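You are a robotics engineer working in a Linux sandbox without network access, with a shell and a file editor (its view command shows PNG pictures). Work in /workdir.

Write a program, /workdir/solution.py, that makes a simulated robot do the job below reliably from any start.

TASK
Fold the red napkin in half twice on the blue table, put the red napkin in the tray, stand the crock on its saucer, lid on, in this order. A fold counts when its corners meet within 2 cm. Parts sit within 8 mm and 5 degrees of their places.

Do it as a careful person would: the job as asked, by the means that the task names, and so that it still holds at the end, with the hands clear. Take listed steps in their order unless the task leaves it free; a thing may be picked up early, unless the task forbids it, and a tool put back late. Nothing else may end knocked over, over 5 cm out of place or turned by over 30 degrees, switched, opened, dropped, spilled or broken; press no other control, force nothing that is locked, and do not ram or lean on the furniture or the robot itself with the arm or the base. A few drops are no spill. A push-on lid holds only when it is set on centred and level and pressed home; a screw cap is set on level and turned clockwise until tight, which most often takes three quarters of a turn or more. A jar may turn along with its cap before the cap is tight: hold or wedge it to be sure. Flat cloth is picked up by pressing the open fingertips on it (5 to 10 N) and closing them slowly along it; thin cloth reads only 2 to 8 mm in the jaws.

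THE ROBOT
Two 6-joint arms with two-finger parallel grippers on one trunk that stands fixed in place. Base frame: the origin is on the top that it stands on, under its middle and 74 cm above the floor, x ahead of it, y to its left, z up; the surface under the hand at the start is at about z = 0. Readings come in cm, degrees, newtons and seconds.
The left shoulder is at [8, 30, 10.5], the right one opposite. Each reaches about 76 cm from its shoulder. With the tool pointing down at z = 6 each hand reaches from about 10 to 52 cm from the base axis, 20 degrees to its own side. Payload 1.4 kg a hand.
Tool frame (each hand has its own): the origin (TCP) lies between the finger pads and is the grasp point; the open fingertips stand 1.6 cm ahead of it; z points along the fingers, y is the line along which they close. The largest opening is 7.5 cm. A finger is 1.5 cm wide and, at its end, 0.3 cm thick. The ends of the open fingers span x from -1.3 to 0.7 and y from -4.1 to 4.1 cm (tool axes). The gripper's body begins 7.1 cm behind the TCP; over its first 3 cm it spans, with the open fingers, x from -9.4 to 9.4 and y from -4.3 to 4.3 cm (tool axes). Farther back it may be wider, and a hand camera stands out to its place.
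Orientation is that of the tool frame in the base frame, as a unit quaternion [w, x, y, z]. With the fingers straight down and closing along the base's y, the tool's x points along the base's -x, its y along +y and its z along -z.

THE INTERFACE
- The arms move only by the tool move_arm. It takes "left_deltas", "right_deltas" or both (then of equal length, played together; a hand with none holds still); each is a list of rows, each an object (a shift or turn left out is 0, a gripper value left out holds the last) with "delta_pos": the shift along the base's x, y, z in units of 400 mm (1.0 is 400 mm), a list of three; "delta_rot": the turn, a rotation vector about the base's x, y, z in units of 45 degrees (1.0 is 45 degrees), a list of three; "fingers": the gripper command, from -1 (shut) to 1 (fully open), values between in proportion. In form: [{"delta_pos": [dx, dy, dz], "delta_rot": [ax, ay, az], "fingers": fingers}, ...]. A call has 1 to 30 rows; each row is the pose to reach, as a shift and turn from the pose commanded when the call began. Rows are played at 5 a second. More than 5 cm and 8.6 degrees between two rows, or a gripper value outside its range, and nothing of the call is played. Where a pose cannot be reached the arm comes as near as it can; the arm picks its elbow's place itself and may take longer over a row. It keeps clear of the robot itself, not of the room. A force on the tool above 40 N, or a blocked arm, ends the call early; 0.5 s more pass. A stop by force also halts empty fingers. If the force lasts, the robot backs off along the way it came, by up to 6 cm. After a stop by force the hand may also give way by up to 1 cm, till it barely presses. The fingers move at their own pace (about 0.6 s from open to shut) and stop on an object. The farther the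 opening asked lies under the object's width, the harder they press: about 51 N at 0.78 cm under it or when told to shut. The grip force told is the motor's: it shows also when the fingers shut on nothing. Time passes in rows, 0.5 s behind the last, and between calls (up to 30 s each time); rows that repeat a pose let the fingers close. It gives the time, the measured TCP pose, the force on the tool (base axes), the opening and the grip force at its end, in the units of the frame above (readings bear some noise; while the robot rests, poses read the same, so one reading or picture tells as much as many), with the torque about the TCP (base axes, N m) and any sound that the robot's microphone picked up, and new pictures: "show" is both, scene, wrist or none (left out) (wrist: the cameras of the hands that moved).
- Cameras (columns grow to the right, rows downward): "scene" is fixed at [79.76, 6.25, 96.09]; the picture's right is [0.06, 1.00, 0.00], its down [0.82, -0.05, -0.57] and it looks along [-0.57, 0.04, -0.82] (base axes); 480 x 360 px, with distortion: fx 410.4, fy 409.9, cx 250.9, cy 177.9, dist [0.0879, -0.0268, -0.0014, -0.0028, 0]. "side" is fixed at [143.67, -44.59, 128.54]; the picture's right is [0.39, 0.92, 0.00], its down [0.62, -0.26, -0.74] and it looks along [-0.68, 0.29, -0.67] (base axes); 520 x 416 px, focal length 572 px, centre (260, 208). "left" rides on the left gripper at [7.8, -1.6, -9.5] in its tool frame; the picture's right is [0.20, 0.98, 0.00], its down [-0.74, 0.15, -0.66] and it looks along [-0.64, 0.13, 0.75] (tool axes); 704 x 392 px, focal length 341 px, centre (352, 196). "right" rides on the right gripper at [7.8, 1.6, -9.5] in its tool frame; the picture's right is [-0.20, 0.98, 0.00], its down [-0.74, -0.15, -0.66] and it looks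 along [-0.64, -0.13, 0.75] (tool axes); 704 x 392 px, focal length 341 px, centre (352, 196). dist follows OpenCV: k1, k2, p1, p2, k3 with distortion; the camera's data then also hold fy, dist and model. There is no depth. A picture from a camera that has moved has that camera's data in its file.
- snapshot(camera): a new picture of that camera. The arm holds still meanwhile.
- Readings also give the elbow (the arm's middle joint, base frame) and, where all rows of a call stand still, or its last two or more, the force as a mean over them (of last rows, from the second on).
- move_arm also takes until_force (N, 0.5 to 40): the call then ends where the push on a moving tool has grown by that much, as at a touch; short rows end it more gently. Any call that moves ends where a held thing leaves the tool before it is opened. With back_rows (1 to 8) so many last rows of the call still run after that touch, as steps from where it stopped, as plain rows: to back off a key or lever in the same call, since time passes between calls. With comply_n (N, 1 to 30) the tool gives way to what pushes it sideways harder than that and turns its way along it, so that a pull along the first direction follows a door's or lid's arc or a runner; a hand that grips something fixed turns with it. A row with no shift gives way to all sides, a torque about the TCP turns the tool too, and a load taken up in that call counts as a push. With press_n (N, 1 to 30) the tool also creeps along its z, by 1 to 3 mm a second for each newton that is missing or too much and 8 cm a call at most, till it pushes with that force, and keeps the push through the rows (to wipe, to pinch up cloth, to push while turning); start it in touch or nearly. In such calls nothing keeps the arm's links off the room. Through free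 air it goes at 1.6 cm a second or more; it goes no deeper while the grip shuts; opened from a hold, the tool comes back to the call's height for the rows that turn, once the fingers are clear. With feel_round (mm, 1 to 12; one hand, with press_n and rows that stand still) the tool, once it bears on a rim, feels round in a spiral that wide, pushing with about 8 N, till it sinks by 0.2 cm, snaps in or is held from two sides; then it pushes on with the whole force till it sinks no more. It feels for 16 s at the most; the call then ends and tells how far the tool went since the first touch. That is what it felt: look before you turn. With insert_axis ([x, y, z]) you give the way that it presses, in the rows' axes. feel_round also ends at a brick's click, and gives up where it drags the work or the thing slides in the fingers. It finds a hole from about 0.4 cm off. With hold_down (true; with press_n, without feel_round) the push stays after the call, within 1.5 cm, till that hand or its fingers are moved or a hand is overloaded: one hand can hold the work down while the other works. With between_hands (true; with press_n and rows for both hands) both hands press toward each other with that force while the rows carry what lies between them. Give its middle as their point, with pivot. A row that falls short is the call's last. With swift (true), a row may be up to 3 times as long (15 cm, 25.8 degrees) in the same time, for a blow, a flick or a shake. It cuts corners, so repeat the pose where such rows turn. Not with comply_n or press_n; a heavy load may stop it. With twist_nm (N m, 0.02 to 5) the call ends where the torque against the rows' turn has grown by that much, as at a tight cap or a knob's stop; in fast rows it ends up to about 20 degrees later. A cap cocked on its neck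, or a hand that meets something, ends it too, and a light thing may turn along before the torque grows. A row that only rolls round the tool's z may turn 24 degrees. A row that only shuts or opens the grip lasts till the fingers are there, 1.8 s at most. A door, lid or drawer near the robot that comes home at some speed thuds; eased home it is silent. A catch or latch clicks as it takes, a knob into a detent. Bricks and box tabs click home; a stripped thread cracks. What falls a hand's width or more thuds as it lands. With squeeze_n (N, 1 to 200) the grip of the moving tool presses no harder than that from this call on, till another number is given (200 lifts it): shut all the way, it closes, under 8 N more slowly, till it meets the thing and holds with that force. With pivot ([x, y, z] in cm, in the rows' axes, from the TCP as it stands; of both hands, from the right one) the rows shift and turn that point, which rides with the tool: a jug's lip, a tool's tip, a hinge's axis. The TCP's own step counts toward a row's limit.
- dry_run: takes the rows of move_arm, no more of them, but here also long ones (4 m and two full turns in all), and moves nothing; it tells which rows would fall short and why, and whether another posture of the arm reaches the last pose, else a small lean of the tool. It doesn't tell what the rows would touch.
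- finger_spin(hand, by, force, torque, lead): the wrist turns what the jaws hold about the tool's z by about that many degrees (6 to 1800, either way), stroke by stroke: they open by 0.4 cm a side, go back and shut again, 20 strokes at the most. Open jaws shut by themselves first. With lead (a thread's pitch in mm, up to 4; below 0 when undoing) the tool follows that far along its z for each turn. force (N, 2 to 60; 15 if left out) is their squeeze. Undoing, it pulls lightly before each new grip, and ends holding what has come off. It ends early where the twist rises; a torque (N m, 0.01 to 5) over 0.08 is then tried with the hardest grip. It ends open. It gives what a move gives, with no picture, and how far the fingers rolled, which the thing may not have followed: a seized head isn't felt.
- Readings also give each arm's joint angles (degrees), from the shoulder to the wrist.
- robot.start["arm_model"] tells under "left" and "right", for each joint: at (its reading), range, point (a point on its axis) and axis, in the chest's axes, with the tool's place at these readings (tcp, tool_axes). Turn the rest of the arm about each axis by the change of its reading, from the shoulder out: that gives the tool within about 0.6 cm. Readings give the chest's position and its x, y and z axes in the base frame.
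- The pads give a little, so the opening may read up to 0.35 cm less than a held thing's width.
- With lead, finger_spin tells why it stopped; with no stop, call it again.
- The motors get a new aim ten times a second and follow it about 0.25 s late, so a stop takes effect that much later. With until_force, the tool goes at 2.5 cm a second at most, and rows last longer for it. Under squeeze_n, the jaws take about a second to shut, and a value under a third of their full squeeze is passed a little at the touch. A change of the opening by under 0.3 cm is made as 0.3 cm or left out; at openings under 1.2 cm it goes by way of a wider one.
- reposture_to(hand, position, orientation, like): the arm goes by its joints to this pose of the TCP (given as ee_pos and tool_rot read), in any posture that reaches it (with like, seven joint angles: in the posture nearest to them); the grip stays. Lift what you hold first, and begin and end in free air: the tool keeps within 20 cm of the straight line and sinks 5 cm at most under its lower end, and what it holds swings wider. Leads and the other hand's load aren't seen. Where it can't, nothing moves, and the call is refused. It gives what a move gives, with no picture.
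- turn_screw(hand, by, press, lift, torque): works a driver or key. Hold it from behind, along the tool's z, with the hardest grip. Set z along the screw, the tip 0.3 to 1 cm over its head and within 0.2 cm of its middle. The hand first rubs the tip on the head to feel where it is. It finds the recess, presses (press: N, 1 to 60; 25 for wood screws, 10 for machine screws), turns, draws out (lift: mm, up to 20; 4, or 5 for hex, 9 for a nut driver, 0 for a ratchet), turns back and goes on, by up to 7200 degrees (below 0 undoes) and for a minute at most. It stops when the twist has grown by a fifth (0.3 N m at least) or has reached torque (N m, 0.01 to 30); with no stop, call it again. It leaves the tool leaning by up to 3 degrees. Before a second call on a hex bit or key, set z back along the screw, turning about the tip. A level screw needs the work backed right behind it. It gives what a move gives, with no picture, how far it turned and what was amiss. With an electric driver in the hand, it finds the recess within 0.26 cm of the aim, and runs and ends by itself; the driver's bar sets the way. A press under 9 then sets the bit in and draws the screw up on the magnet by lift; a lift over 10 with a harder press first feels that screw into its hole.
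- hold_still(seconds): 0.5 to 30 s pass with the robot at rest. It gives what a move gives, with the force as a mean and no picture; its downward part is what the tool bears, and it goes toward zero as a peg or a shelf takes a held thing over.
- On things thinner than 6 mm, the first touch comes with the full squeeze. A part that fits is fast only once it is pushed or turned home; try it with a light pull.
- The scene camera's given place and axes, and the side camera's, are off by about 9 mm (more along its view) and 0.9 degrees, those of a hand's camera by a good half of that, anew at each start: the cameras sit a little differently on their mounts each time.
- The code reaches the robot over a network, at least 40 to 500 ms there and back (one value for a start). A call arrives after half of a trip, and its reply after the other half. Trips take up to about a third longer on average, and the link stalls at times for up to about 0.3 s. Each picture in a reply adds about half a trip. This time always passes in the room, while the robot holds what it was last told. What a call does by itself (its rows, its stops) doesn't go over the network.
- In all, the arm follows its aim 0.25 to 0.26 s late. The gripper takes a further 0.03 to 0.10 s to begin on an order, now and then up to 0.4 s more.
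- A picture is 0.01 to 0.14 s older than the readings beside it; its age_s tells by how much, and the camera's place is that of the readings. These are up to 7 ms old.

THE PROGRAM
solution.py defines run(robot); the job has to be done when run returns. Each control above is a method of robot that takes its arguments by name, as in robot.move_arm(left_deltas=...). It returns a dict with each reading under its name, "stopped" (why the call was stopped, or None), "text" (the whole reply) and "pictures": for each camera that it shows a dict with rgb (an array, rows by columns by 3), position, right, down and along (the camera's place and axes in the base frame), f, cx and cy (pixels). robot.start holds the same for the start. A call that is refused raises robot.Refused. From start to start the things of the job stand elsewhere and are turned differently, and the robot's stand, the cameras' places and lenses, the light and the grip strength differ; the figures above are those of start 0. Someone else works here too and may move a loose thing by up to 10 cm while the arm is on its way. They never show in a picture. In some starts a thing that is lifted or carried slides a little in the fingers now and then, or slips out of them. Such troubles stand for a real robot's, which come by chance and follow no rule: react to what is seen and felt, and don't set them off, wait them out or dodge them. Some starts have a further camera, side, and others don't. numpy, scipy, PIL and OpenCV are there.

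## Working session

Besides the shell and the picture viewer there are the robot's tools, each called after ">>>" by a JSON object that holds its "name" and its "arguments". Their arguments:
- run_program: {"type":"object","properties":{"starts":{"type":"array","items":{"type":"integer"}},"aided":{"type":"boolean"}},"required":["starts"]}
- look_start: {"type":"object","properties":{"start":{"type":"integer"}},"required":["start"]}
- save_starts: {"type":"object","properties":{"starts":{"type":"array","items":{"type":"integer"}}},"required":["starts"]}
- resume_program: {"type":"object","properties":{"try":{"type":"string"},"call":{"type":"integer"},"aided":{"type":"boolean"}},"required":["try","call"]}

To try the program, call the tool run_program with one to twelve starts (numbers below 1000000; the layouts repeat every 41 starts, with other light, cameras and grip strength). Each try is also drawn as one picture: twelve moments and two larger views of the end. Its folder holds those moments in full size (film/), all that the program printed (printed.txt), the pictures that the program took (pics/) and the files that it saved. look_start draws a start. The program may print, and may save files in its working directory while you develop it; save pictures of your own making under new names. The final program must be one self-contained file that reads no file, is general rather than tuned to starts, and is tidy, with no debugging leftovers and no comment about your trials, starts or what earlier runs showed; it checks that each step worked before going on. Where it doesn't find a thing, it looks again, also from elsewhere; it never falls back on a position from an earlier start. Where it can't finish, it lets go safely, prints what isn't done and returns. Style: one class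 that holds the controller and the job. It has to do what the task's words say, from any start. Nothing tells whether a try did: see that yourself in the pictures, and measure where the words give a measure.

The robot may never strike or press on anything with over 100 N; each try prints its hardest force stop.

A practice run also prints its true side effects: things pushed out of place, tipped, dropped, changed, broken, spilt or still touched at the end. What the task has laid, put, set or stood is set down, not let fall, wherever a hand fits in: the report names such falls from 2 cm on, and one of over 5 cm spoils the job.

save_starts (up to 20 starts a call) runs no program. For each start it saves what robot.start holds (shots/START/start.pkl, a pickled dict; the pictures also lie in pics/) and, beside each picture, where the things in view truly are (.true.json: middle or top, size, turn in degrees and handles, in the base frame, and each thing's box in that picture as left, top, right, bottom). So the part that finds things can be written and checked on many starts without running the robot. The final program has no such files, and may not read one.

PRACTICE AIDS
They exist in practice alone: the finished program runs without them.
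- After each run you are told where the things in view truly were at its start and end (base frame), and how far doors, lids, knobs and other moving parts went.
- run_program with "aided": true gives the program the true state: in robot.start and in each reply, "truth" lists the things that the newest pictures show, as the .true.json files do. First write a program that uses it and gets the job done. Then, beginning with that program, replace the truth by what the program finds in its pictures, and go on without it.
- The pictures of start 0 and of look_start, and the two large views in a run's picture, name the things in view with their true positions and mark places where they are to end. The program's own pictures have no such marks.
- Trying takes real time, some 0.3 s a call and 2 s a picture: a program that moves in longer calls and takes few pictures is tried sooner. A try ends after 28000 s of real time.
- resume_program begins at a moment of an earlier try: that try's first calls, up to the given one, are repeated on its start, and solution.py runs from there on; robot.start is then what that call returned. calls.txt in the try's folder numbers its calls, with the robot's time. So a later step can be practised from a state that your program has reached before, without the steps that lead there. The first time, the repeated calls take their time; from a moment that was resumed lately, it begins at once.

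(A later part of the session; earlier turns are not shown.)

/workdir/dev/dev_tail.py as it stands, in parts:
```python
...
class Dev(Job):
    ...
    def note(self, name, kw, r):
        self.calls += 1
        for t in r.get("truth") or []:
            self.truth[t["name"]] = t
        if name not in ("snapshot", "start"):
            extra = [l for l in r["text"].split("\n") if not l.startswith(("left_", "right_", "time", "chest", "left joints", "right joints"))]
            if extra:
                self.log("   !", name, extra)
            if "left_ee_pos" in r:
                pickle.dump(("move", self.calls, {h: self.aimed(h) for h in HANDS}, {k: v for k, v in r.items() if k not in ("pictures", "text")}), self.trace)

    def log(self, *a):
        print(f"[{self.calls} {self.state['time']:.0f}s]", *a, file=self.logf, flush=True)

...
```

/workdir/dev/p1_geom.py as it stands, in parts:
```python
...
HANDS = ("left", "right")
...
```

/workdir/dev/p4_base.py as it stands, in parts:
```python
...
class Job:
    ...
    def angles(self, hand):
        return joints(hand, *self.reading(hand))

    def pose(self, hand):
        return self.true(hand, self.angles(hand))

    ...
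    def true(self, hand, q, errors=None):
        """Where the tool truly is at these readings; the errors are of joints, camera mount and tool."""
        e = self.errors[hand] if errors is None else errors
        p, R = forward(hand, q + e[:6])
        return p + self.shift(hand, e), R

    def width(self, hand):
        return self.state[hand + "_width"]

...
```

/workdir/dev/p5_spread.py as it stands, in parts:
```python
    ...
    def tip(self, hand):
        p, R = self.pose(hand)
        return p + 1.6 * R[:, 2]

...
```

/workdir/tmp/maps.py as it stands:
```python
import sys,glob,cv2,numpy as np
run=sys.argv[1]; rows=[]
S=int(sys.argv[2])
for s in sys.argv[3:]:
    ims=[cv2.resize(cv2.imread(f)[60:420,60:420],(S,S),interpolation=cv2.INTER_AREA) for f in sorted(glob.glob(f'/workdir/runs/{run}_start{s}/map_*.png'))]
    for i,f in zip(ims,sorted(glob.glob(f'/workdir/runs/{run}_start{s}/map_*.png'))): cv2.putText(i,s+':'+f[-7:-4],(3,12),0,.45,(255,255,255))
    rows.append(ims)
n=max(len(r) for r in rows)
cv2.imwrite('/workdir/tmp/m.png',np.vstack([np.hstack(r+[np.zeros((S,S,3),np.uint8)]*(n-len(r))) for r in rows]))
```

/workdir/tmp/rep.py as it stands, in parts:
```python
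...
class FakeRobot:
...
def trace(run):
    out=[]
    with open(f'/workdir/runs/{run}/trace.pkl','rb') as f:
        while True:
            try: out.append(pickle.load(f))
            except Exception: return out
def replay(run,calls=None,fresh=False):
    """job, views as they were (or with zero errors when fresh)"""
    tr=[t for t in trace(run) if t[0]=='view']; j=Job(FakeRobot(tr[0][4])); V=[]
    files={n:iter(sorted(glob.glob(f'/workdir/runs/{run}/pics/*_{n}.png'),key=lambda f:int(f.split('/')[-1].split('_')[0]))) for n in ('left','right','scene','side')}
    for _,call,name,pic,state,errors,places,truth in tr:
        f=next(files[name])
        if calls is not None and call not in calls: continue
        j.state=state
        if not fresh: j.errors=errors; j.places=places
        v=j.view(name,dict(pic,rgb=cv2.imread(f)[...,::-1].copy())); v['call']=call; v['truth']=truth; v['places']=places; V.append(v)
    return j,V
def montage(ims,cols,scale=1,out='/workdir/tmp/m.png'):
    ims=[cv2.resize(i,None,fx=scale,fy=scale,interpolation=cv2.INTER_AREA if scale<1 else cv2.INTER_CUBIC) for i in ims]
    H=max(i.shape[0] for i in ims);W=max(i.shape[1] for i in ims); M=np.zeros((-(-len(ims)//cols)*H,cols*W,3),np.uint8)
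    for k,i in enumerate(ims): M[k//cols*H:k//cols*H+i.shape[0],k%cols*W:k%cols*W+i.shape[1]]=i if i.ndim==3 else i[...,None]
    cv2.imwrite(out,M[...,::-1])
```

View /workdir/tmp/m.png

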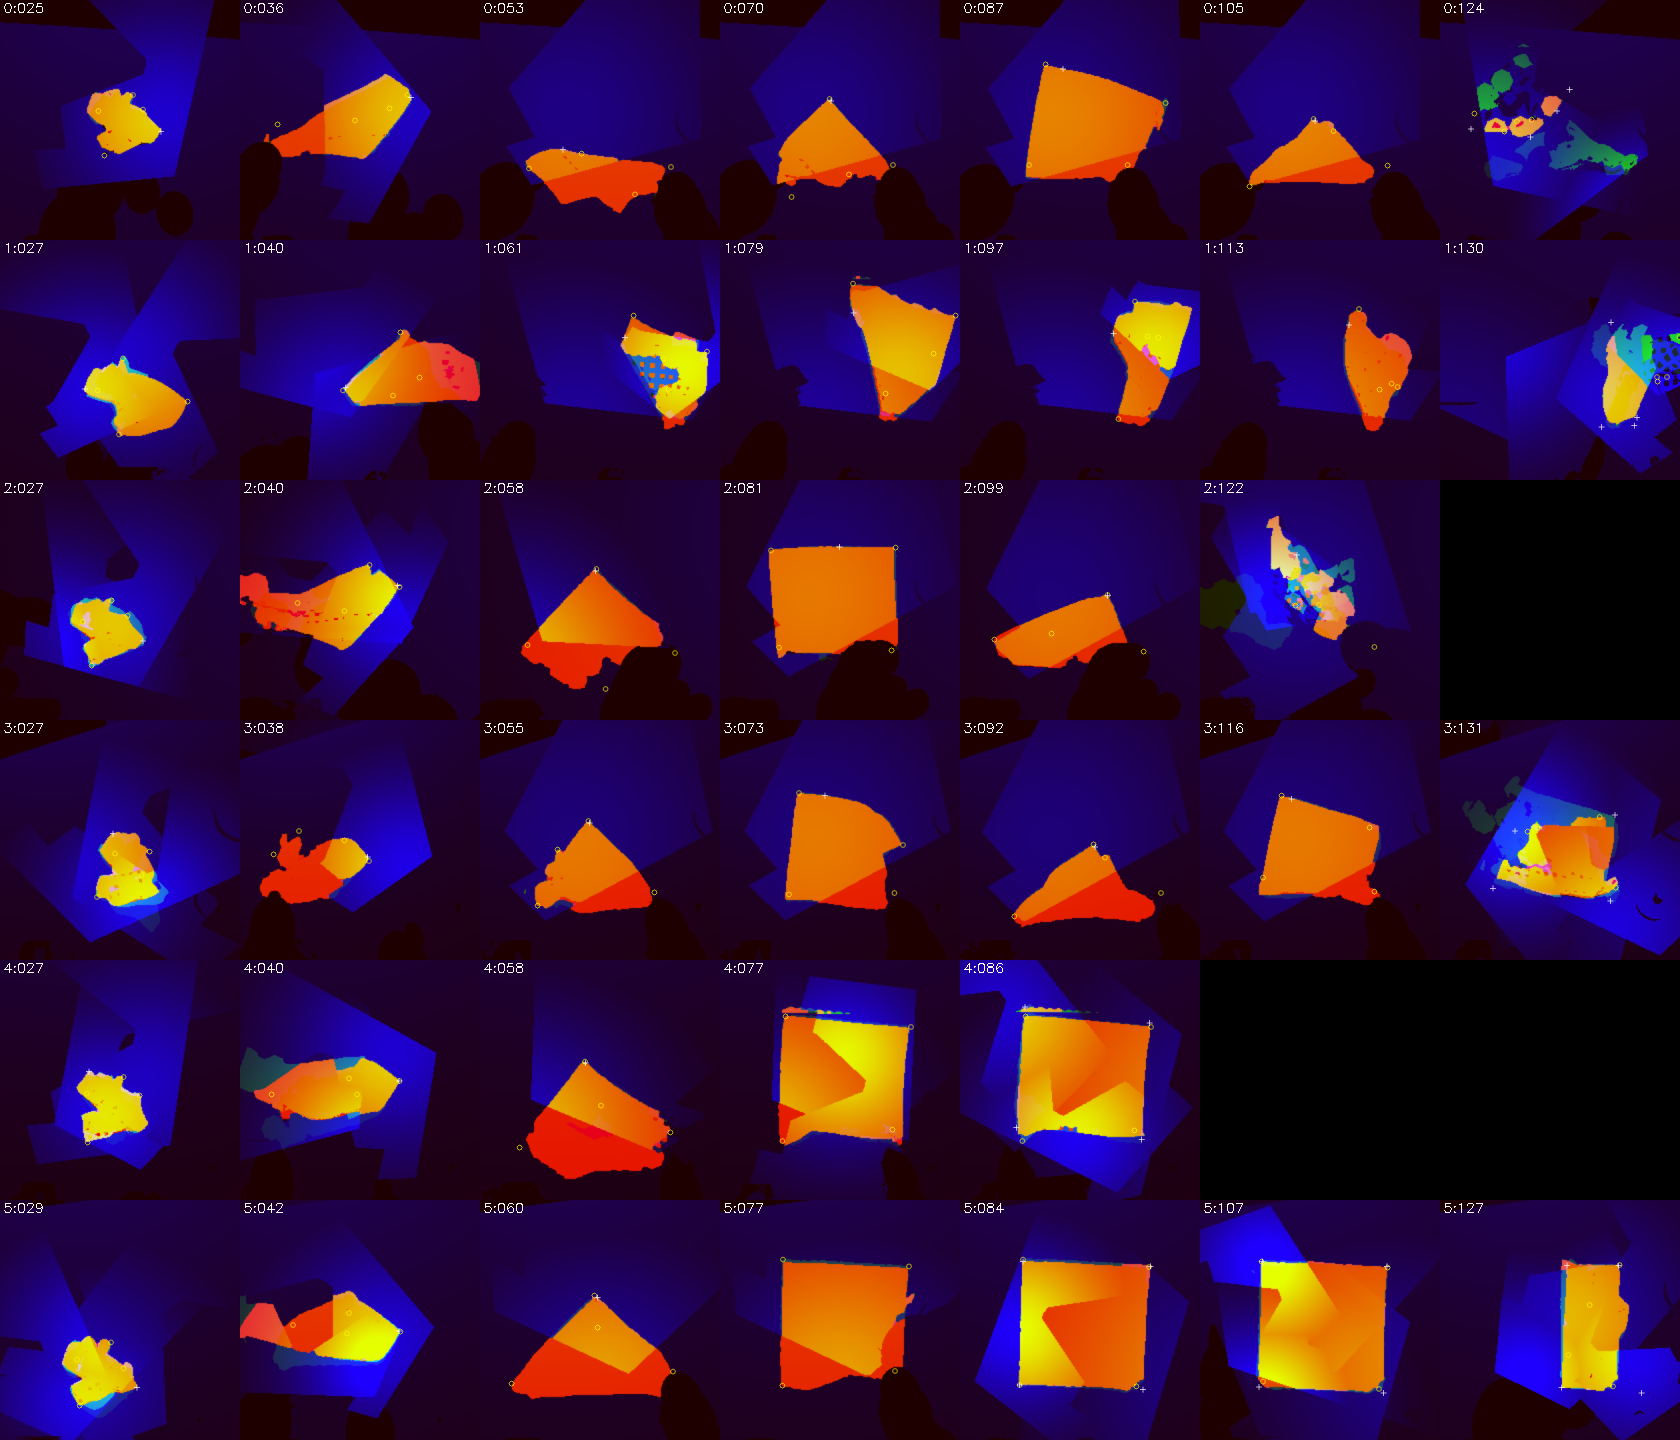

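```bash
cd /workdir; sed -i 's/"left joints", "right joints"))/"left joints", "right joints", "stops so far"))/' dev/dev_tail.py
for s in 11 13 18 21 22 34; do echo "=== $s"; grep -E "zone|TAKE|span|area|FOLD|placed|!|Error|Unfinished" runs/011_start$s/log.txt | grep -v "at 40 N'\]$" | cut -c1-150; done; rm -f tmp/m.png; python3 tmp/maps.py 011 220 11 13 18 21 22 34
```

```text
=== 11
[21 27s] zone [38.  -1.5  0. ] 0.0 right pinch 1.5 4
[31 47s] TAKE heap 0 [25.5   9.75] None right w 0.0 corner 2 at 3.4
[37 60s] TAKE heap 1 [25.5   9.75] [28.32  8.07  0.33] right w 0.34 corner 2 at 0.5
[50 88s] TAKE tip 0 [37.75  3.  ] [36.95  1.34  0.13] left w 0.19 corner 0 at 0.3
[54 94s] span 32.48786031232086 left w 0.21 corner 0 at 0.5 right w 0.35 corner 2 at 0.6
[62 105s] area 364.0 0.43
[68 119s] TAKE side0 0 [39.  2.] [37.39  1.94  0.24] right w 0.21 corner 1 at 2.2
[73 127s] span 26.706844739113247 left w 0.26 corner 0 at 1.3 right w 0.22 corner 1 at 2.1
[81 138s] area 825.0 0.85
[87 152s] TAKE side1 0 [53.  6.] [51.52  6.73  0.6 ] right w 0.21 corner 3 at 4.0
[90 158s] span 29.171096134128664 left w 0.19 corner 0 at 1.2 right w 0.22 corner 3 at 3.6
[98 169s] area 767.875 0.79
[104 183s] TAKE side2 0 [50.   3.5] [48.91  4.09  0.44] right w 0.21 corner 1 at 3.3
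[107 188s] span 28.849590768785735 left w 0.19 corner 0 at 1.2 right w 0.22 corner 1 at 3.2
[115 199s] area 730.5 0.75
[121 214s] TAKE side3 0 [47.75  1.25] [46.18  1.48  0.27] right w 0.22 corner 3 at 11.6
[132 228s] END area 359.625 0.24 [[23.58018139504614, 9.166563562459167], [34.14633819331707, -16.61784686262462], [51.60658739512672, -12.82213447157
=== 13
[21 26s] zone [39. 14.  0.] 0.0 left pinch 1.0 4
[33 49s] TAKE heap 0 [29.5   9.25] [29.73 11.32  0.15] left w 0.23 corner 3 at 5.5
[44 70s] TAKE tip 0 [43.25  5.  ] [43.02  6.43  0.4 ] right w 0.15 corner 1 at 0.4
[48 76s] span 37.71645421578036 right w 0.15 corner 1 at 0.8 left w 0.23 corner 3 at 5.1
[56 87s] area 318.0625 0.26
[62 101s] TAKE side0 0 [31. 26.] [29.79 26.07  0.07] left w 0.27 corner 3 at 4.3
[66 108s] span 37.081907646213985 right w 0.15 corner 1 at 0.8 left w 0.23 corner 3 at 4.3
[74 119s] area 650.9375 0.54
[80 134s] TAKE side1 0 [43.5 14.5] [42.4  14.66  0.03] left w 0.19 corner 0 at 1.4
[83 142s] span 27.609288816455038 right w 0.15 corner 1 at 0.8 left w 0.15 corner 0 at 1.5
[93 156s] area 644.125 0.73
[99 170s] TAKE side2 0 [49.5 17.5] [48.49 17.66  0.04] left w 0.23 corner 3 at 5.9
[104 179s] span 39.46581574692003 right w 0.15 corner 1 at 0.8 left w 0.27 corner 3 at 6.0
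[112 190s] area 406.5625 0.36
[118 205s] TAKE side3 0 [41.5  13.25] [40.39 13.46  0.03] left w 0.19 corner 2 at 1.4
[127 216s] END area 220.875 0.25 [[23.576902340441155, 0.37375170449385714], [30.66382077120995, -1.1458501351448678], [29.90257733520899, 26.25895523
=== 18
[21 26s] zone [ 36.5 -18.5   0. ] 0.0 right pinch 1.5 4
[33 44s] TAKE heap 0 [30.25 -9.25] [ 31.14 -11.5    0.38] right w 0.18 corner 1 at 2.7
[45 71s] TAKE tip 0 [ 48.75 -12.25] [ 48.78 -14.74   0.94] left w 0.21 corner 3 at 0.8
[48 76s] span 33.767686991580796 left w 0.21 corner 3 at 0.8 right w 0.18 corner 1 at 6.6
[56 87s] area 290.3125 0.29
[62 96s] TAKE side0 0 [ 31.5 -19.5] None right w 0.0 corner 2 at 3.7
[67 102s] TAKE side0 1 [ 31.5 -19.5] [ 29.09 -18.48   0.4 ] right w 0.18 corner 2 at 2.0
[71 110s] span 22.98314362260635 left w 0.21 corner 3 at 0.7 right w 0.18 corner 2 at 1.5
[79 120s] area 197.9375 0.25
[85 134s] TAKE side1 0 [ 31.75 -27.25] [ 30.01 -27.27   0.16] right w 0.23 corner 2 at 0.6
[89 142s] span 30.315120205650416 left w 0.21 corner 3 at 0.8 right w 0.23 corner 2 at 10.0
[97 154s] area 453.1875 0.49
[98 154s]    ! move_arm ['right hand out of reach, approached as far as the arm can: row 8 (row 8: the arm would meet the other arm; short by 0.3 cm a
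[99 156s]    ! move_arm ['right hand out of reach, approached as far as the arm can: row 1 (row 1: the arm would meet the other arm; short by 1.5 cm a
[100 157s]    ! move_arm ['right hand out of reach, approached as far as the arm can: row 1 (row 1: the arm would meet the other arm; short by 1.9 cm 
[101 158s]    ! move_arm ['right hand out of reach, approached as far as the arm can: row 1 (row 1: the arm would meet the other arm; short by 2.3 cm 
[103 161s] TAKE side2 0 [ 40. -10.] None right w 0.0 corner 0 at 22.0
[109 174s] TAKE side2 1 [ 40. -10.] [ 37.49 -10.32   0.43] right w 0.21 corner 0 at 0.8
[112 181s] span 17.68509933339799 left w 0.21 corner 3 at 0.7 right w 0.21 corner 0 at 0.4
[124 198s] area 516.125 0.57
[130 212s] TAKE side3 0 [ 49.5  -16.25] [ 48.24 -16.06   0.09] right w 0.18 corner 1 at 4.7
[132 213s]    ! move_arm ['left hand out of reach, approached as far as the arm can: row 2 (row 2: the arm would meet the other arm; short by 3.4 cm a
[133 214s]    ! move_arm ['left hand out of reach, approached as far as the arm can: row 1 (row 1: the arm would meet the other arm; short by 4.7 cm a
[141 225s] END area 325.6875 0.28 [[17.785841831327684, -23.092654195054166], [31.992370107876283, -40.13383618875147], [47.93938273599621, -29.969425
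=== 21
[21 26s] zone [36.  1.  0.] 0.0 left pinch 1.5 4
[33 46s] TAKE heap 0 [26.25  3.75] [24.86  1.92  0.42] left w 0.23 corner 1 at 2.4
[44 75s] TAKE tip 0 [33. -8.] [32.92 -5.96  0.3 ] right w 0.23 corner 3 at 0.3
[49 82s] span 38.97619704875485 right w 0.23 corner 3 at 0.8 left w 0.23 corner 1 at 2.4
[57 92s] area 359.9375 0.62
[63 102s] TAKE side0 0 [43.5  1. ] [41.87  1.13  0.27] left w 0.14 corner 0 at 0.6
[66 108s] span 29.302629123380466 right w 0.23 corner 3 at 0.8 left w 0.14 corner 0 at 0.7
[74 119s] area 748.875 0.84
[80 129s] TAKE side1 0 [ 49.25 -14.25] [ 48.35 -14.08   0.88] left w 0.17 corner 2 at 1.6
[83 134s] span 26.557015738580883 right w 0.23 corner 3 at 0.8 left w 0.17 corner 2 at 1.4
[91 145s] area 635.4375 0.75
[97 155s] TAKE side2 0 [46.5   7.75] [44.9   7.92  0.17] left w 0.2 corner 1 at 4.1
[101 162s] span 38.95120222913452 right w 0.23 corner 3 at 0.7 left w 0.2 corner 1 at 4.2
[109 173s] area 112.75 0.32
[115 188s] TAKE side3 0 [32.75 -2.5 ] [31.36 -1.75  0.46] left w 0.17 corner 2 at 3.2
[126 201s] END area 256.875 0.33 [[17.56254400389667, 4.521978946535228], [22.557920279672942, -13.586258583612105], [40.873849566980255, 9.0589474204
=== 22
[21 24s] zone [33.5  8.5  0. ] 0.0 left pinch 1.5 4
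[33 46s] TAKE heap 0 [18.  0.] [18.69  2.13  0.13] left w 0.27 corner 3 at 5.4
[46 73s] TAKE tip 0 [27.75 -1.5 ] [27.75  0.76  0.26] right w 0.2 corner 1 at 0.6
[50 80s] span 36.347547578160935 right w 0.2 corner 1 at 0.7 left w 0.29 corner 3 at 5.0
[53 82s]    ! move_arm ["left hand out of reach, approached as far as the arm can: row 14 (row 14: the arm would meet the robot's body; short by 0.5 c
[58 90s] area 621.375 0.55
[64 105s] TAKE side0 0 [40.5   9.25] None left w 0.0 corner 2 at 3.2
[70 113s] TAKE side0 1 [40.5   9.25] [37.9   9.92 -0.09] left w 0.18 corner 2 at 1.6
[73 119s] span 26.490358097156502 right w 0.2 corner 1 at 0.7 left w 0.18 corner 2 at 1.2
[81 130s] area 835.125 0.85
[87 140s] TAKE side1 0 [45.5  5.5] [43.6   5.95 -0.08] left w 0.18 corner 0 at 12.9
[91 148s] span 32.19056274578973 right w 0.2 corner 1 at 0.8 left w 0.17 corner 0 at 8.9
[99 159s] area 573.4375 0.51
[105 169s] TAKE side2 0 [37.5  -0.25] [35.95  0.94  0.11] left w 0.17 corner 2 at 1.5
[110 178s] span 27.94599645731705 right w 0.2 corner 1 at 0.8 left w 0.17 corner 2 at 1.6
[118 189s] area 456.4375 0.43
[124 199s] TAKE side3 0 [41.75 14.75] [40.13 14.72 -0.13] left w 0.18 corner 3 at 1.1
[131 206s] END area 296.6875 0.28 [[17.10399331218559, -6.5539936653775435], [41.027535335324025, -9.212135728819838], [29.313645634833858, 18.6085194
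=== 34
[21 29s] zone [40.  -5.5  0. ] 0.0 right pinch 0.6 4.5
[31 46s] TAKE heap 0 [47.  -1.5] [45.28 -2.19  0.46] right w 0.17 corner 1 at 4.5
[45 75s] TAKE tip 0 [46.5  0. ] [46.57 -1.06  0.62] left w 0.17 corner 3 at 0.7
[49 81s] span 34.82909881188549 left w 0.17 corner 3 at 0.7 right w 0.17 corner 1 at 7.2
[57 93s] area 314.75 0.27
[57 93s] TAKE side0 0 [30.5  8.5] None right w 0.0 corner 0 at 38.4
[57 93s] TAKE side0 1 [30.5  8.5] None right w 0.0 corner 0 at 38.4
    raise Unfinished("pinch")
<run_path>.Unfinished: pinch
```

View /workdir/tmp/m.png

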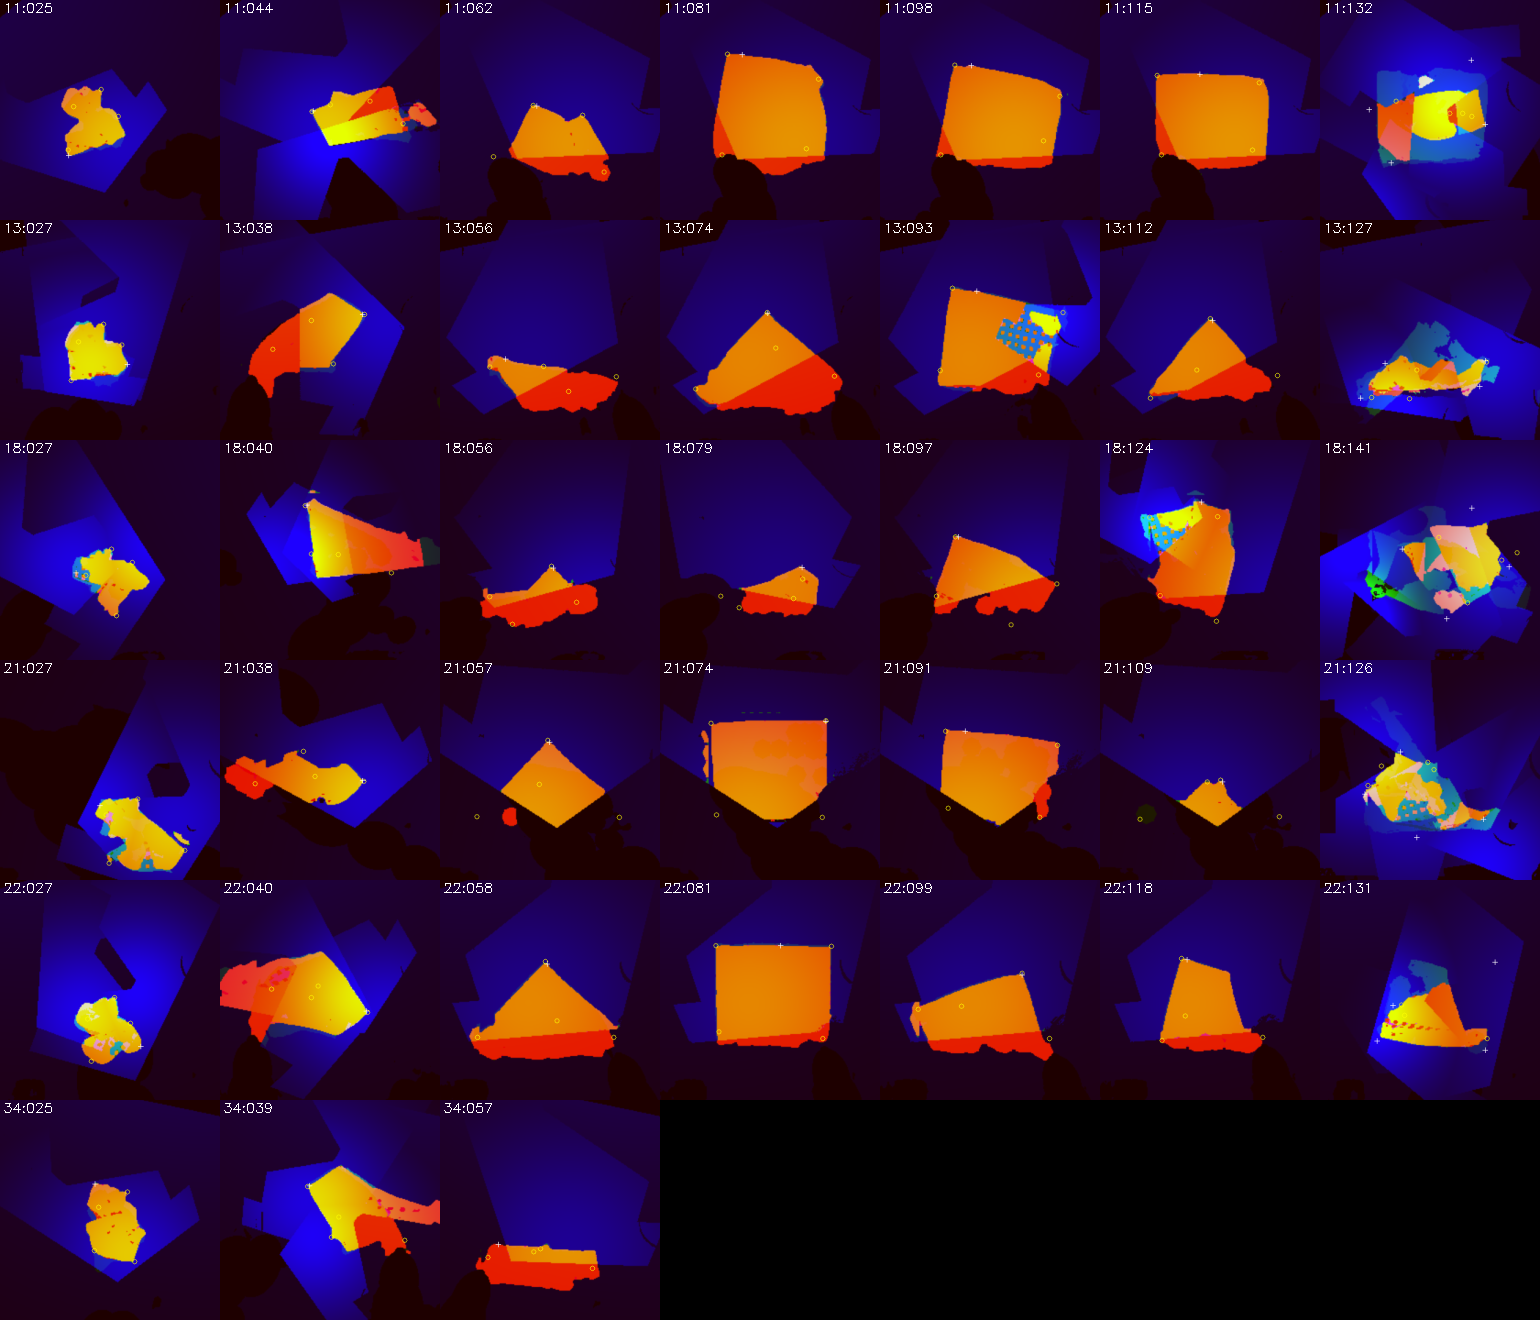

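```bash
cd /workdir; cat > tmp/hold.py <<'E'
import sys,re
exec(open('/workdir/tmp/rep.py').read())
run=sys.argv[1]; tag=sys.argv[2]; nth=[int(x) for x in sys.argv[3].split(',')]; ims=[]
for s in sys.argv[4:]:
    d=f'/workdir/runs/{run}_start{s}'
    calls=[int(l[1:].split()[0]) for l in open(d+'/log.txt') if re.search(r'\] '+tag,l)]
    tr=[t for t in trace(f'{run}_start{s}') if t[0]=='view' and t[2]=='scene']
    fs=sorted(glob.glob(d+'/pics/*_scene.png'),key=lambda f:int(f.split('/')[-1].split('_')[0]))
    for n in nth:
        im=np.zeros((360,480,3),np.uint8)
        if n<len(calls):
            k=min([i for i,t in enumerate(tr) if t[1]>calls[n]],default=None)
            if k is not None: im=cv2.imread(fs[k])[...,::-1].copy(); cv2.putText(im,f'{s}:{tr[k][1]}',(5,25),0,.8,(255,255,0),2)
        ims.append(im)
montage(ims,4,0.85)
E
rm -f tmp/m.png; python3 tmp/hold.py 011 span 0 0 1 2 3 4 5 11 13 18 21 22 34; grep -h -B1 -A1 "passed its limit" runs/011_start{0,1,5}/log.txt | cut -c1-330; grep -h -B4 -A1 " span" runs/011_start{0,13,18,34}/log.txt | grep -E "stretch|span|nap" | head -40 | cut -c1-200
```

```text
[53 94s] area 336.75 0.36
[57 101s]    ! move_arm ['stops so far: 1, the hardest at 40 N', 'stopped in row 1 (left hand): the force on the tool passed its limit at 40 N (the readings are from after the stop); the commanded pose is now the measured one']
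[58 102s]    ! move_arm ['stops so far: 1, the hardest at 40 N']
--
[61 106s] area 293.5 0.33
[65 110s]    ! move_arm ['stops so far: 1, the hardest at 40 N', 'stopped in row 1 (right hand): the force on the tool passed its limit at 40 N (the readings are from after the stop); the commanded pose is now the measured one']
[66 111s]    ! move_arm ['stops so far: 1, the hardest at 40 N']
--
[100 168s]    ! move_arm ['stops so far: 1, the hardest at 40 N']
[101 169s]    ! move_arm ['stops so far: 2, the hardest at 40 N', 'stopped in row 1 (right hand): the force on the tool passed its limit at 40 N (the readings are from after the stop); the commanded pose is now the measured one']
[102 170s]    ! move_arm ['stops so far: 2, the hardest at 40 N']
--
[85 169s] stance right [0.3  0.95 0.  ] [ 0.  0. -1.] [0.74 0.68]
[89 174s]    ! move_arm ['stops so far: 1, the hardest at 40 N', 'stopped in row 1 (left hand): the force on the tool passed its limit at 40 N (the readings are from after the stop); the commanded pose is now the measured one']
[90 176s]    ! move_arm ['stops so far: 1, the hardest at 40 N']
[33 53s]    nap [[37.9, 11.3, 0.1], [44.3, -2.0, 0.1], [40.9, 2.6, 0.7], [36.9, 30.6, 10.6]] 0.37 12.1
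[44 81s]    stretch 35.53345414191888 34.5 [[-0.6, -0.2, 1.1], [-2.3, 0.3, -3.8]] [0.15, 0.23]
[45 82s]    stretch 40.03345414191888 38.1 [[-1.0, -3.7, -4.5], [-0.1, 2.5, 0.4]] [0.15, 0.23]
[45 82s] span 38.35607539221651 right w 0.23 corner 1 at 1.1 left w 0.15 corner 3 at 0.8
[45 82s]    nap [[39.3, 13.6, 18.8], [42.8, -8.1, 33.2], [38.7, 2.3, 28.6], [42.5, 29.7, 33.1]] 0.26 35.9
[61 111s]    stretch 30.300881595843403 28.8 [[-2.8, -3.7, -3.6], [-0.4, 2.2, 0.7]] [0.2, 0.23]
[62 112s]    stretch 34.80088159584341 30.8 [[3.5, -6.0, 3.9], [-2.4, 3.2, -5.1]] [0.2, 0.25]
[62 112s] span 31.05816391683885 right w 0.25 corner 1 at 1.1 left w 0.2 corner 3 at 8.6
[62 112s]    nap [[38.7, 13.3, 14.7], [42.7, -5.1, 33.5], [38.1, 9.4, 32.6], [38.3, 26.7, 25.1]] 0.18 38.3
[78 146s]    stretch 24.794629565975768 23.6 [[-0.5, 0.5, -1.6], [-4.1, -1.6, -6.2]] [0.15, 0.23]
[79 148s]    stretch 29.294629565975768 26.0 [[-1.9, -2.9, -4.2], [-2.0, 2.8, -3.6]] [0.15, 0.25]
[79 148s] span 26.28902687760009 right w 0.25 corner 1 at 1.1 left w 0.15 corner 0 at 1.9
[79 148s]    nap [[40.8, 19.7, 34.5], [42.7, -5.3, 33.2], [42.6, -11.8, 10.3], [38.3, 18.0, 4.0]] 0.14 35.8
[96 178s]    stretch 35.95134955334822 34.4 [[1.5, -1.8, 2.2], [-1.4, 2.1, -3.3]] [0.17, 0.25]
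[97 180s]    stretch 40.45134955334822 37.7 [[4.2, -3.0, 5.4], [-5.4, -0.9, -10.1]] [0.17, 0.25]
[97 180s] span 38.001343342701496 right w 0.25 corner 1 at 1.2 left w 0.17 corner 3 at 4.2
[97 180s]    nap [[37.0, 7.8, 16.6], [43.1, -7.7, 32.9], [44.6, 13.6, 17.7], [39.3, 31.5, 31.1]] 0.2 35.7
[46 74s]    stretch 31.978354080410003 31.3 [[-6.1, -1.2, -7.7], [2.1, 3.6, 1.1]] [0.23, 0.15]
[47 75s]    stretch 36.47835408041 35.1 [[-0.7, -3.4, -0.4], [5.3, 5.4, 6.1]] [0.27, 0.15]
[48 76s]    stretch 40.97835408041 37.4 [[-3.6, -5.0, -5.6], [4.3, 7.1, 6.2]] [0.23, 0.15]
[48 76s] span 37.71645421578036 right w 0.15 corner 1 at 0.8 left w 0.23 corner 3 at 5.1
[48 76s]    nap [[41.4, 11.6, 30.4], [42.4, -4.4, 33.0], [36.5, 14.6, 22.1], [43.1, 30.0, 37.1]] 0.24 37.3
[64 106s]    stretch 32.40243599786718 31.7 [[0.6, -1.1, 2.1], [2.9, 3.9, 4.9]] [0.23, 0.15]
[65 107s]    stretch 36.90243599786718 34.9 [[1.4, -1.6, 3.6], [2.3, 2.9, 1.8]] [0.23, 0.15]
[66 108s]    stretch 41.40243599786718 36.8 [[-2.0, -5.3, -3.5], [-0.8, 5.2, -2.7]] [0.23, 0.15]
[66 108s] span 37.081907646213985 right w 0.15 corner 1 at 0.8 left w 0.23 corner 3 at 4.3
[66 108s]    nap [[42.7, 16.6, 13.3], [42.2, -4.1, 33.0], [40.6, 15.1, 19.2], [45.4, 32.5, 36.5]] 0.17 37.2
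[82 141s]    stretch 26.358677391063324 25.5 [[1.8, -2.0, 0.9], [1.3, 1.9, 0.8]] [0.15, 0.15]
[83 142s]    stretch 30.858677391063324 27.3 [[2.2, -5.4, 2.2], [5.6, 8.4, 6.2]] [0.15, 0.15]
[83 142s] span 27.609288816455038 right w 0.15 corner 1 at 0.8 left w 0.15 corner 0 at 1.5
[83 142s]    nap [[42.6, 24.8, 33.9], [42.4, -2.2, 32.9], [36.9, -5.4, 11.8], [39.2, 19.8, 3.9]] 0.17 35.4
[101 176s]    stretch 29.664978343691175 29.1 [[4.0, -1.2, 2.8], [1.9, 1.1, 1.6]] [0.23, 0.15]
[102 177s]    stretch 34.164978343691175 32.8 [[0.6, -2.6, -0.5], [4.3, 4.3, 5.5]] [0.23, 0.15]
[103 178s]    stretch 38.664978343691175 36.7 [[2.5, -1.6, 3.1], [-4.4, -1.3, -8.3]] [0.23, 0.15]
[104 179s]    stretch 43.164978343691175 39.2 [[0.4, -3.4, -0.6], [-5.9, 2.3, -9.1]] [0.27, 0.15]
[104 179s] span 39.46581574692003 right w 0.15 corner 1 at 0.8 left w 0.27 corner 3 at 6.0
[104 179s]    nap [[40.8, 18.2, 25.8], [42.3, -6.4, 33.4], [45.4, 18.1, 19.8], [38.2, 34.5, 29.9]] 0.26 34.9
[35 52s]    nap [[35.4, -13.5, 0.2], [30.3, -35.2, 4.0], [35.2, -20.7, 0.5], [48.6, -11.8, 0.4]] 0.34 10.2
[47 75s]    stretch 31.909590116643205 31.0 [[4.6, -6.3, 6.3], [-4.9, 3.5, -8.5]] [0.21, 0.18]
[48 76s]    stretch 36.4095901166432 33.5 [[-3.4, -1.5, -5.0], [-2.6, 3.6, -3.1]] [0.21, 0.18]
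```

View /workdir/tmp/m.png

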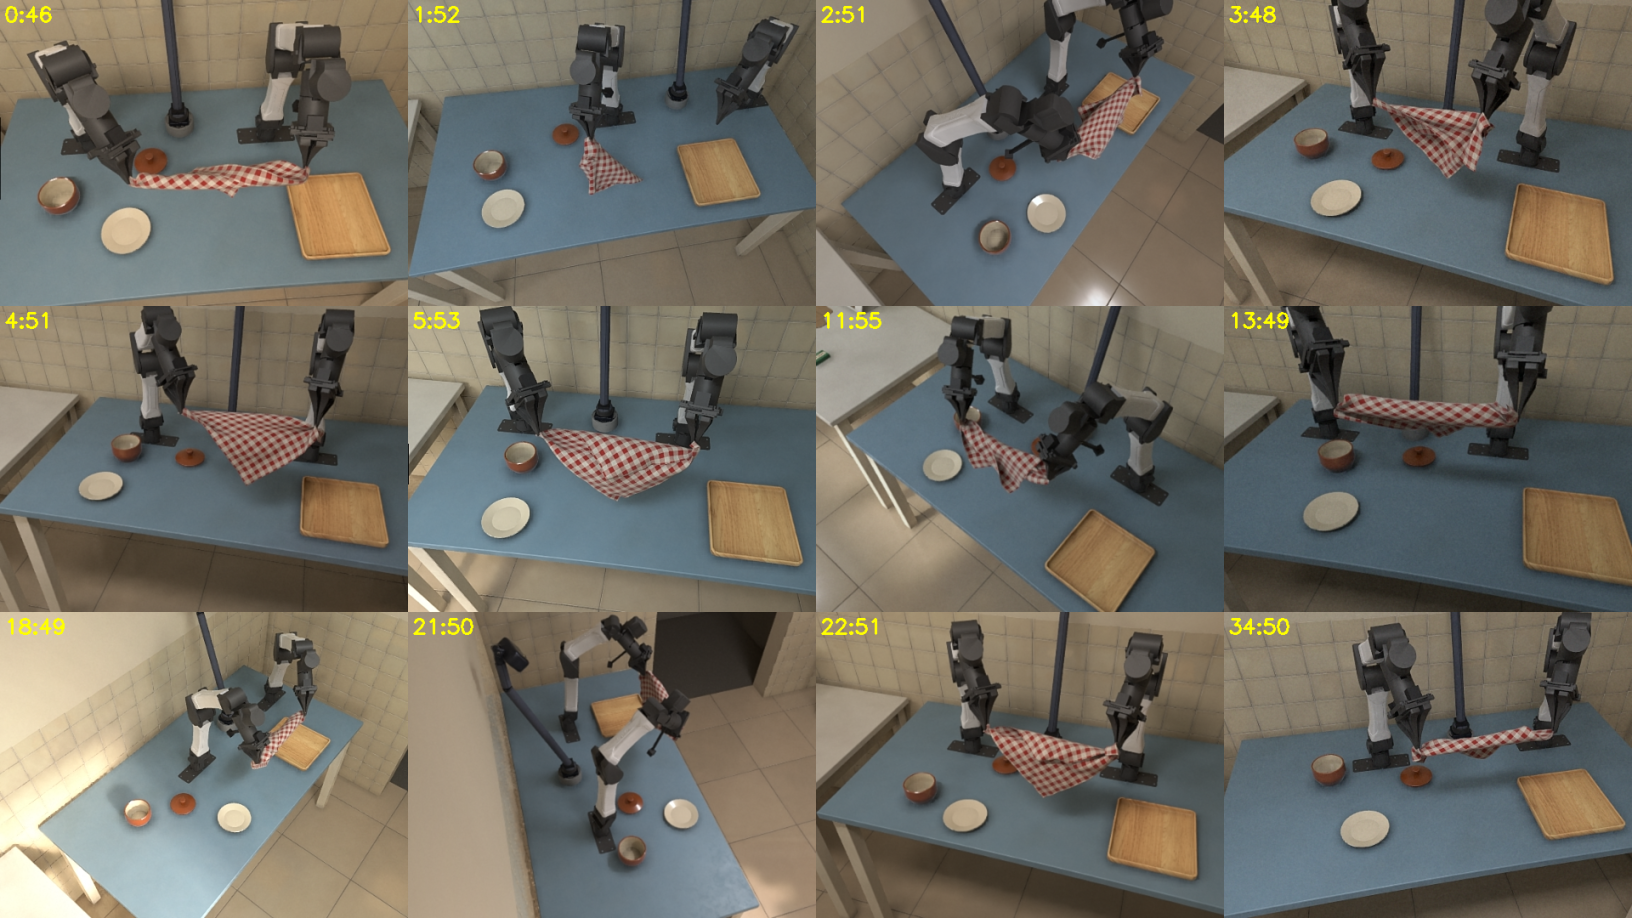

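```bash
cd /workdir; cat > tmp/mv.py <<'E'
import sys
exec(open('/workdir/tmp/rep.py').read())
run,a,b=sys.argv[1],int(sys.argv[2]),int(sys.argv[3]); hands=sys.argv[4:] or HANDS
T=trace(run); j=None
for t in T:
    if t[0]=='view':
        j=j or Job(FakeRobot(t[4])); j.errors=t[5]
    elif a<=t[1]<=b:
        j.state=t[3]
        for h in hands:
            p,R=j.true(h,t[2][h])
            print(t[1],h,'tip',j.tip(h),'aim',p+1.6*R[:,2],'F',t[3][h+'_force'],'w',j.width(h),'q',np.round(j.angles(h)),'z',j.pose(h)[1][:,2], (t[3]['stopped'] or '')[:20])
E
python3 tmp/mv.py 011_start0 54 59 left; python3 tmp/mv.py 011_start1 62 67 right;  python3 tmp/mv.py 011_start5 86 91; python3 tmp/mv.py 011_start2 59 70 left;python3 tmp/mv.py 011_start2 113 116 left; sed -n 55,60p runs/011_start0/calls.txt | cut -c1-250
```

```text
54 left tip [29.1  19.4   9.02] aim [29.   19.42  9.  ] F [4.5, -0.9, 3.5] w 4.0 q [-32.   2. 107.  74.   0.  63.] z [-0.02 -0.   -1.  ] 
55 left tip [29.1  19.28  1.82] aim [29.   19.42  1.5 ] F [0.7, -0.7, 2.5] w 4.0 q [-32.   6. 120.  57.   0.  63.] z [-0.01 -0.01 -1.  ] 
56 left tip [29.   19.49  1.52] aim [28.89 19.57  1.19] F [0.0, -0.3, 2.6] w 4.0 q [-33.   6. 121.  56.   1.  63.] z [-0.01  0.01 -1.  ] 
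57 left tip [28.96 19.55  0.16] aim [28.88 19.57 -1.23] F [-1.4, 1.1, -0.7] w 4.0 q [-33.   7. 123.  53.   1.  63.] z [-0.01  0.01 -1.  ] stopped in row 1 (le
58 left tip [29.06 19.54  0.18] aim [28.96 19.55  0.16] F [0.9, -0.2, 1.8] w 0.2 q [-33.   7. 122.  53.   1.  63.] z [-0.01  0.01 -1.  ] 
59 left tip [28.82 19.76  3.57] aim [28.95 19.55  4.06] F [0.6, 1.5, -3.1] w 0.2 q [-33.   5. 117.  62.   2.  63.] z [-0.02  0.02 -1.  ] 
62 right tip [ 41.03 -33.77   9.25] aim [ 41.35 -33.33   9.  ] F [-9.1, -0.6, -3.7] w 4.46 q [-6. 32. 68. 84. -1.  6.] z [-0.01 -0.01 -1.  ] 
63 right tip [ 41.52 -33.83   2.22] aim [ 41.35 -33.33   1.5 ] F [0.3, -0.9, 1.6] w 4.46 q [-6. 33. 82. 68. -1.  6.] z [ 0.   -0.01 -1.  ] 
64 right tip [ 41.24 -33.36   1.39] aim [ 41.14 -32.84   0.79] F [-0.1, -0.9, 2.7] w 4.46 q [-6. 34. 83. 67. -0.  7.] z [-0.01 -0.   -1.  ] 
65 right tip [ 41.18 -33.49   0.04] aim [ 41.13 -32.84  -1.5 ] F [-0.7, -0.3, 0.4] w 4.46 q [-6. 35. 84. 65. -1.  7.] z [-0.02 -0.   -1.  ] stopped in row 1 (ri
66 right tip [ 41.24 -33.42   0.05] aim [ 41.18 -33.49   0.04] F [-5.2, -0.2, -0.5] w 0.16 q [-6. 35. 84. 65. -1.  7.] z [-0.02 -0.   -1.  ] 
67 right tip [ 40.93 -33.48   2.8 ] aim [ 41.17 -33.49   3.94] F [-0.4, 0.7, -3.6] w 0.16 q [-6. 35. 79. 72. -1.  7.] z [-0.05  0.   -1.  ] 
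86 left tip [22.91 24.8   9.29] aim [22.94 24.93  9.  ] F [1.6, 0.6, 2.7] w 4.0 q [ -6. -16. 122.  73.   1. -52.] z [-0.01 -0.01 -1.  ] 
86 right tip [21.77 -4.46  9.42] aim [21.75 -4.6   9.  ] F [1.5, 0.4, 3.0] w 4.0 q [49. 10. 97. 74. -0. 66.] z [-0.    0.01 -1.  ] 
87 left tip [23.1  24.72  1.77] aim [22.94 24.93  1.5 ] F [-0.7, 0.3, 2.7] w 4.0 q [ -6. -13. 137.  55.   1. -52.] z [-0.   -0.01 -1.  ] 
87 right tip [21.66 -4.37  1.85] aim [21.75 -4.6   1.5 ] F [0.8, 0.1, 2.1] w 4.0 q [ 49.  15. 110.  58.  -0.  66.] z [-0.01 -0.   -1.  ] 
88 left tip [22.88 24.89  1.51] aim [22.77 25.15  1.24] F [-0.1, 0.8, 1.4] w 4.0 q [ -6. -13. 137.  54.   1. -52.] z [-0.01  0.   -1.  ] 
88 right tip [21.65 -4.62  1.35] aim [21.83 -4.83  1.16] F [0.7, 2.6, 1.1] w 4.0 q [ 49.  15. 111.  57.  -0.  66.] z [-0.   -0.01 -1.  ] 
89 left tip [22.94 24.81  0.04] aim [22.76 25.15 -1.17] F [0.9, 0.7, -0.4] w 4.0 q [ -6. -11. 140.  50.   1. -52.] z [-0.01 -0.   -1.  ] stopped in row 1 (le
89 right tip [21.67 -4.53  0.48] aim [21.83 -4.84 -1.09] F [-0.9, -0.4, -0.8] w 4.0 q [ 49.  15. 112.  55.   0.  66.] z [-0.01  0.   -1.  ] stopped in row 1 (le
90 left tip [22.96 24.69  0.04] aim [22.94 24.81  0.04] F [0.6, 1.2, 0.1] w 0.0 q [ -7. -11. 140.  50.   1. -52.] z [-0.01 -0.   -1.  ] 
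90 right tip [21.77 -4.38  0.46] aim [21.67 -4.53  0.48] F [-1.4, -0.9, 0.5] w 0.0 q [ 49.  16. 112.  55.   0.  66.] z [-0.  0. -1.] 
91 left tip [22.74 24.79  3.4 ] aim [22.93 24.81  3.94] F [0.3, 0.7, -2.9] w 0.0 q [ -6. -14. 133.  60.   1. -52.] z [-0.03 -0.   -1.  ] 
91 right tip [21.65 -4.54  3.65] aim [21.66 -4.54  4.38] F [-4.3, -3.6, -3.9] w 0.0 q [ 49.  14. 106.  63.  -0.  66.] z [-0.02 -0.01 -1.  ] 
59 left tip [40.02 11.57  8.95] aim [40.24 11.55  9.  ] F [-3.1, 0.1, -0.9] w 3.99 q [-35.  34.  65.  83.   2.  63.] z [-0.01  0.02 -1.  ] 
60 left tip [40.48 11.3   2.27] aim [40.24 11.55  1.5 ] F [-1.6, 1.4, 3.2] w 3.99 q [-35.  35.  79.  67.   2.  64.] z [ 0.  0. -1.] 
61 left tip [40.1  11.72  1.41] aim [39.98 11.81  0.74] F [0.5, -1.4, 1.1] w 3.99 q [-35.  34.  81.  65.   1.  64.] z [-0.01  0.01 -1.  ] 
62 left tip [40.22 11.68  0.09] aim [39.96 11.82 -1.57] F [-2.2, 1.2, 6.1] w 3.99 q [-35.  35.  83.  63.   1.  64.] z [-0.    0.01 -1.  ] 
63 left tip [40.23 11.66  0.08] aim [39.96 11.82 -1.57] F [0.2, -0.7, 7.5] w 0.17 q [-35.  35.  83.  63.   1.  64.] z [-0.    0.01 -1.  ] 
64 left tip [39.88 11.87  1.97] aim [39.95 11.83  2.33] F [-0.8, 1.0, 0.1] w 0.0 q [-35.  35.  79.  69.   1.  64.] z [-0.03  0.02 -1.  ] stopped in row 2 (le
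65 left tip [39.23 11.75  8.29] aim [39.24 11.6   9.  ] F [-2.3, 2.4, -4.1] w 5.46 q [-35.  32.  69.  81.   1.  63.] z [-0.02  0.02 -1.  ] 
66 left tip [39.49 11.42  2.28] aim [39.24 11.6   1.5 ] F [1.5, 0.2, 3.0] w 5.46 q [-35.  32.  82.  66.   1.  63.] z [ 0. -0. -1.] 
67 left tip [39.02 11.81  1.15] aim [38.98 11.79  0.73] F [-7.7, 5.7, -1.4] w 5.46 q [-35.  33.  84.  64.   1.  63.] z [-0.01  0.01 -1.  ] 
68 left tip [39.21 11.65  0.12] aim [38.96 11.8  -1.32] F [0.8, 0.3, 6.3] w 5.46 q [-35.  34.  86.  62.   1.  63.] z [-0.01  0.01 -1.  ] 
69 left tip [39.19 11.65  0.09] aim [38.96 11.8  -1.32] F [-0.4, 0.1, 7.1] w 0.19 q [-35.  33.  86.  62.   1.  63.] z [-0.01  0.01 -1.  ] 
70 left tip [38.59 11.95  2.01] aim [38.95 11.81  2.58] F [-1.7, 1.1, -4.2] w 0.19 q [-35.  34.  81.  69.   1.  63.] z [-0.05  0.02 -1.  ] 
113 left tip [21.29 24.52  1.79] aim [20.99 24.89  1.5 ] F [0.7, 0.9, 3.8] w 0.15 q [-21.  -5. 131.  58.   2.  -1.] z [-0.07  0.05 -1.  ] 
114 left tip [20.99 24.64  1.6 ] aim [20.99 24.89  1.5 ] F [0.6, 0.2, 0.8] w 4.05 q [-21.  -5. 132.  58.   2.  -1.] z [-0.08  0.05 -1.  ] 
115 left tip [20.84 24.62  8.05] aim [20.98 24.65  8.41] F [-1.3, 1.7, -3.1] w 4.05 q [-21.  -8. 120.  75.   2.  -1.] z [-0.1   0.05 -0.99] 
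116 left tip [40.3  18.07 38.07] aim [42.39 18.99 44.98] F [-11.8, -8.9, -28.9] w 0.15 q [  -2.    5.   50.   91.  -24. -102.] z [ 0.49 -0.45 -0.75] 
55 100.2 s move_arm
56 101.1 s move_arm
57 102.3 s move_arm
58 104.1 s move_arm
59 105.3 s move_arm
60 109.9 s move_arm
```

```bash
cd /workdir; cat > tmp/pic.py <<'E'
import sys
exec(open('/workdir/tmp/rep.py').read())
# pic.py cols scale run:call,call ...
ims=[]
for arg in sys.argv[3:]:
    run,calls=arg.split(':'); calls=[int(c) for c in calls.split(',')]
    tr=[t for t in trace(run) if t[0]=='view']
    files={n:iter(sorted(glob.glob(f'/workdir/runs/{run}/pics/*_{n}.png'),key=lambda f:int(f.split('/')[-1].split('_')[0]))) for n in ('left','right','scene','side')}
    for t in tr:
        f=next(files[t[2]])
        if t[1] in calls:
            im=cv2.imread(f)[...,::-1].copy(); cv2.putText(im,f'{run[9:]}:{t[1]} {t[2]}',(5,22),0,.7,(255,255,0),2); ims.append(im)
montage(ims,int(sys.argv[1]),float(sys.argv[2]))
E
rm -f tmp/m.png; python3 tmp/pic.py 3 0.75 011_start2:111,117,118 011_start5:95,96 011_start4:75,77,80,83; grep -A6 "^\[110 " runs/011_start2/log.txt | cut -c1-200 | tail -5;  grep -E "^\[11[1-4] " runs/011_start2/log.txt | cut -c1-200
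```

```text
[113 214s]    nap [[33.2, 9.7, 1.8], [21.5, -3.1, 2.7], [21.9, 24.2, 1.7], [44.3, 13.7, 0.1]] 0.36 4.1
[122 228s] area 208.4375 0.19
[128 236s] TAKE side3 0 [45.25 16.25] None left w 0.0 corner 3 at 3.7
[133 244s] TAKE side3 1 [45.25 16.25] None left w 0.0 corner 3 at 3.3
[133 244s] Traceback (most recent call last):
[112 210s]    nap [[55.1, 9.4, 15.2], [56.3, -3.0, 32.2], [57.1, 24.1, 32.8], [53.3, 15.3, 3.9]] 0.13 34.1
[113 214s]    nap [[33.2, 9.7, 1.8], [21.5, -3.1, 2.7], [21.9, 24.2, 1.7], [44.3, 13.7, 0.1]] 0.36 4.1
```

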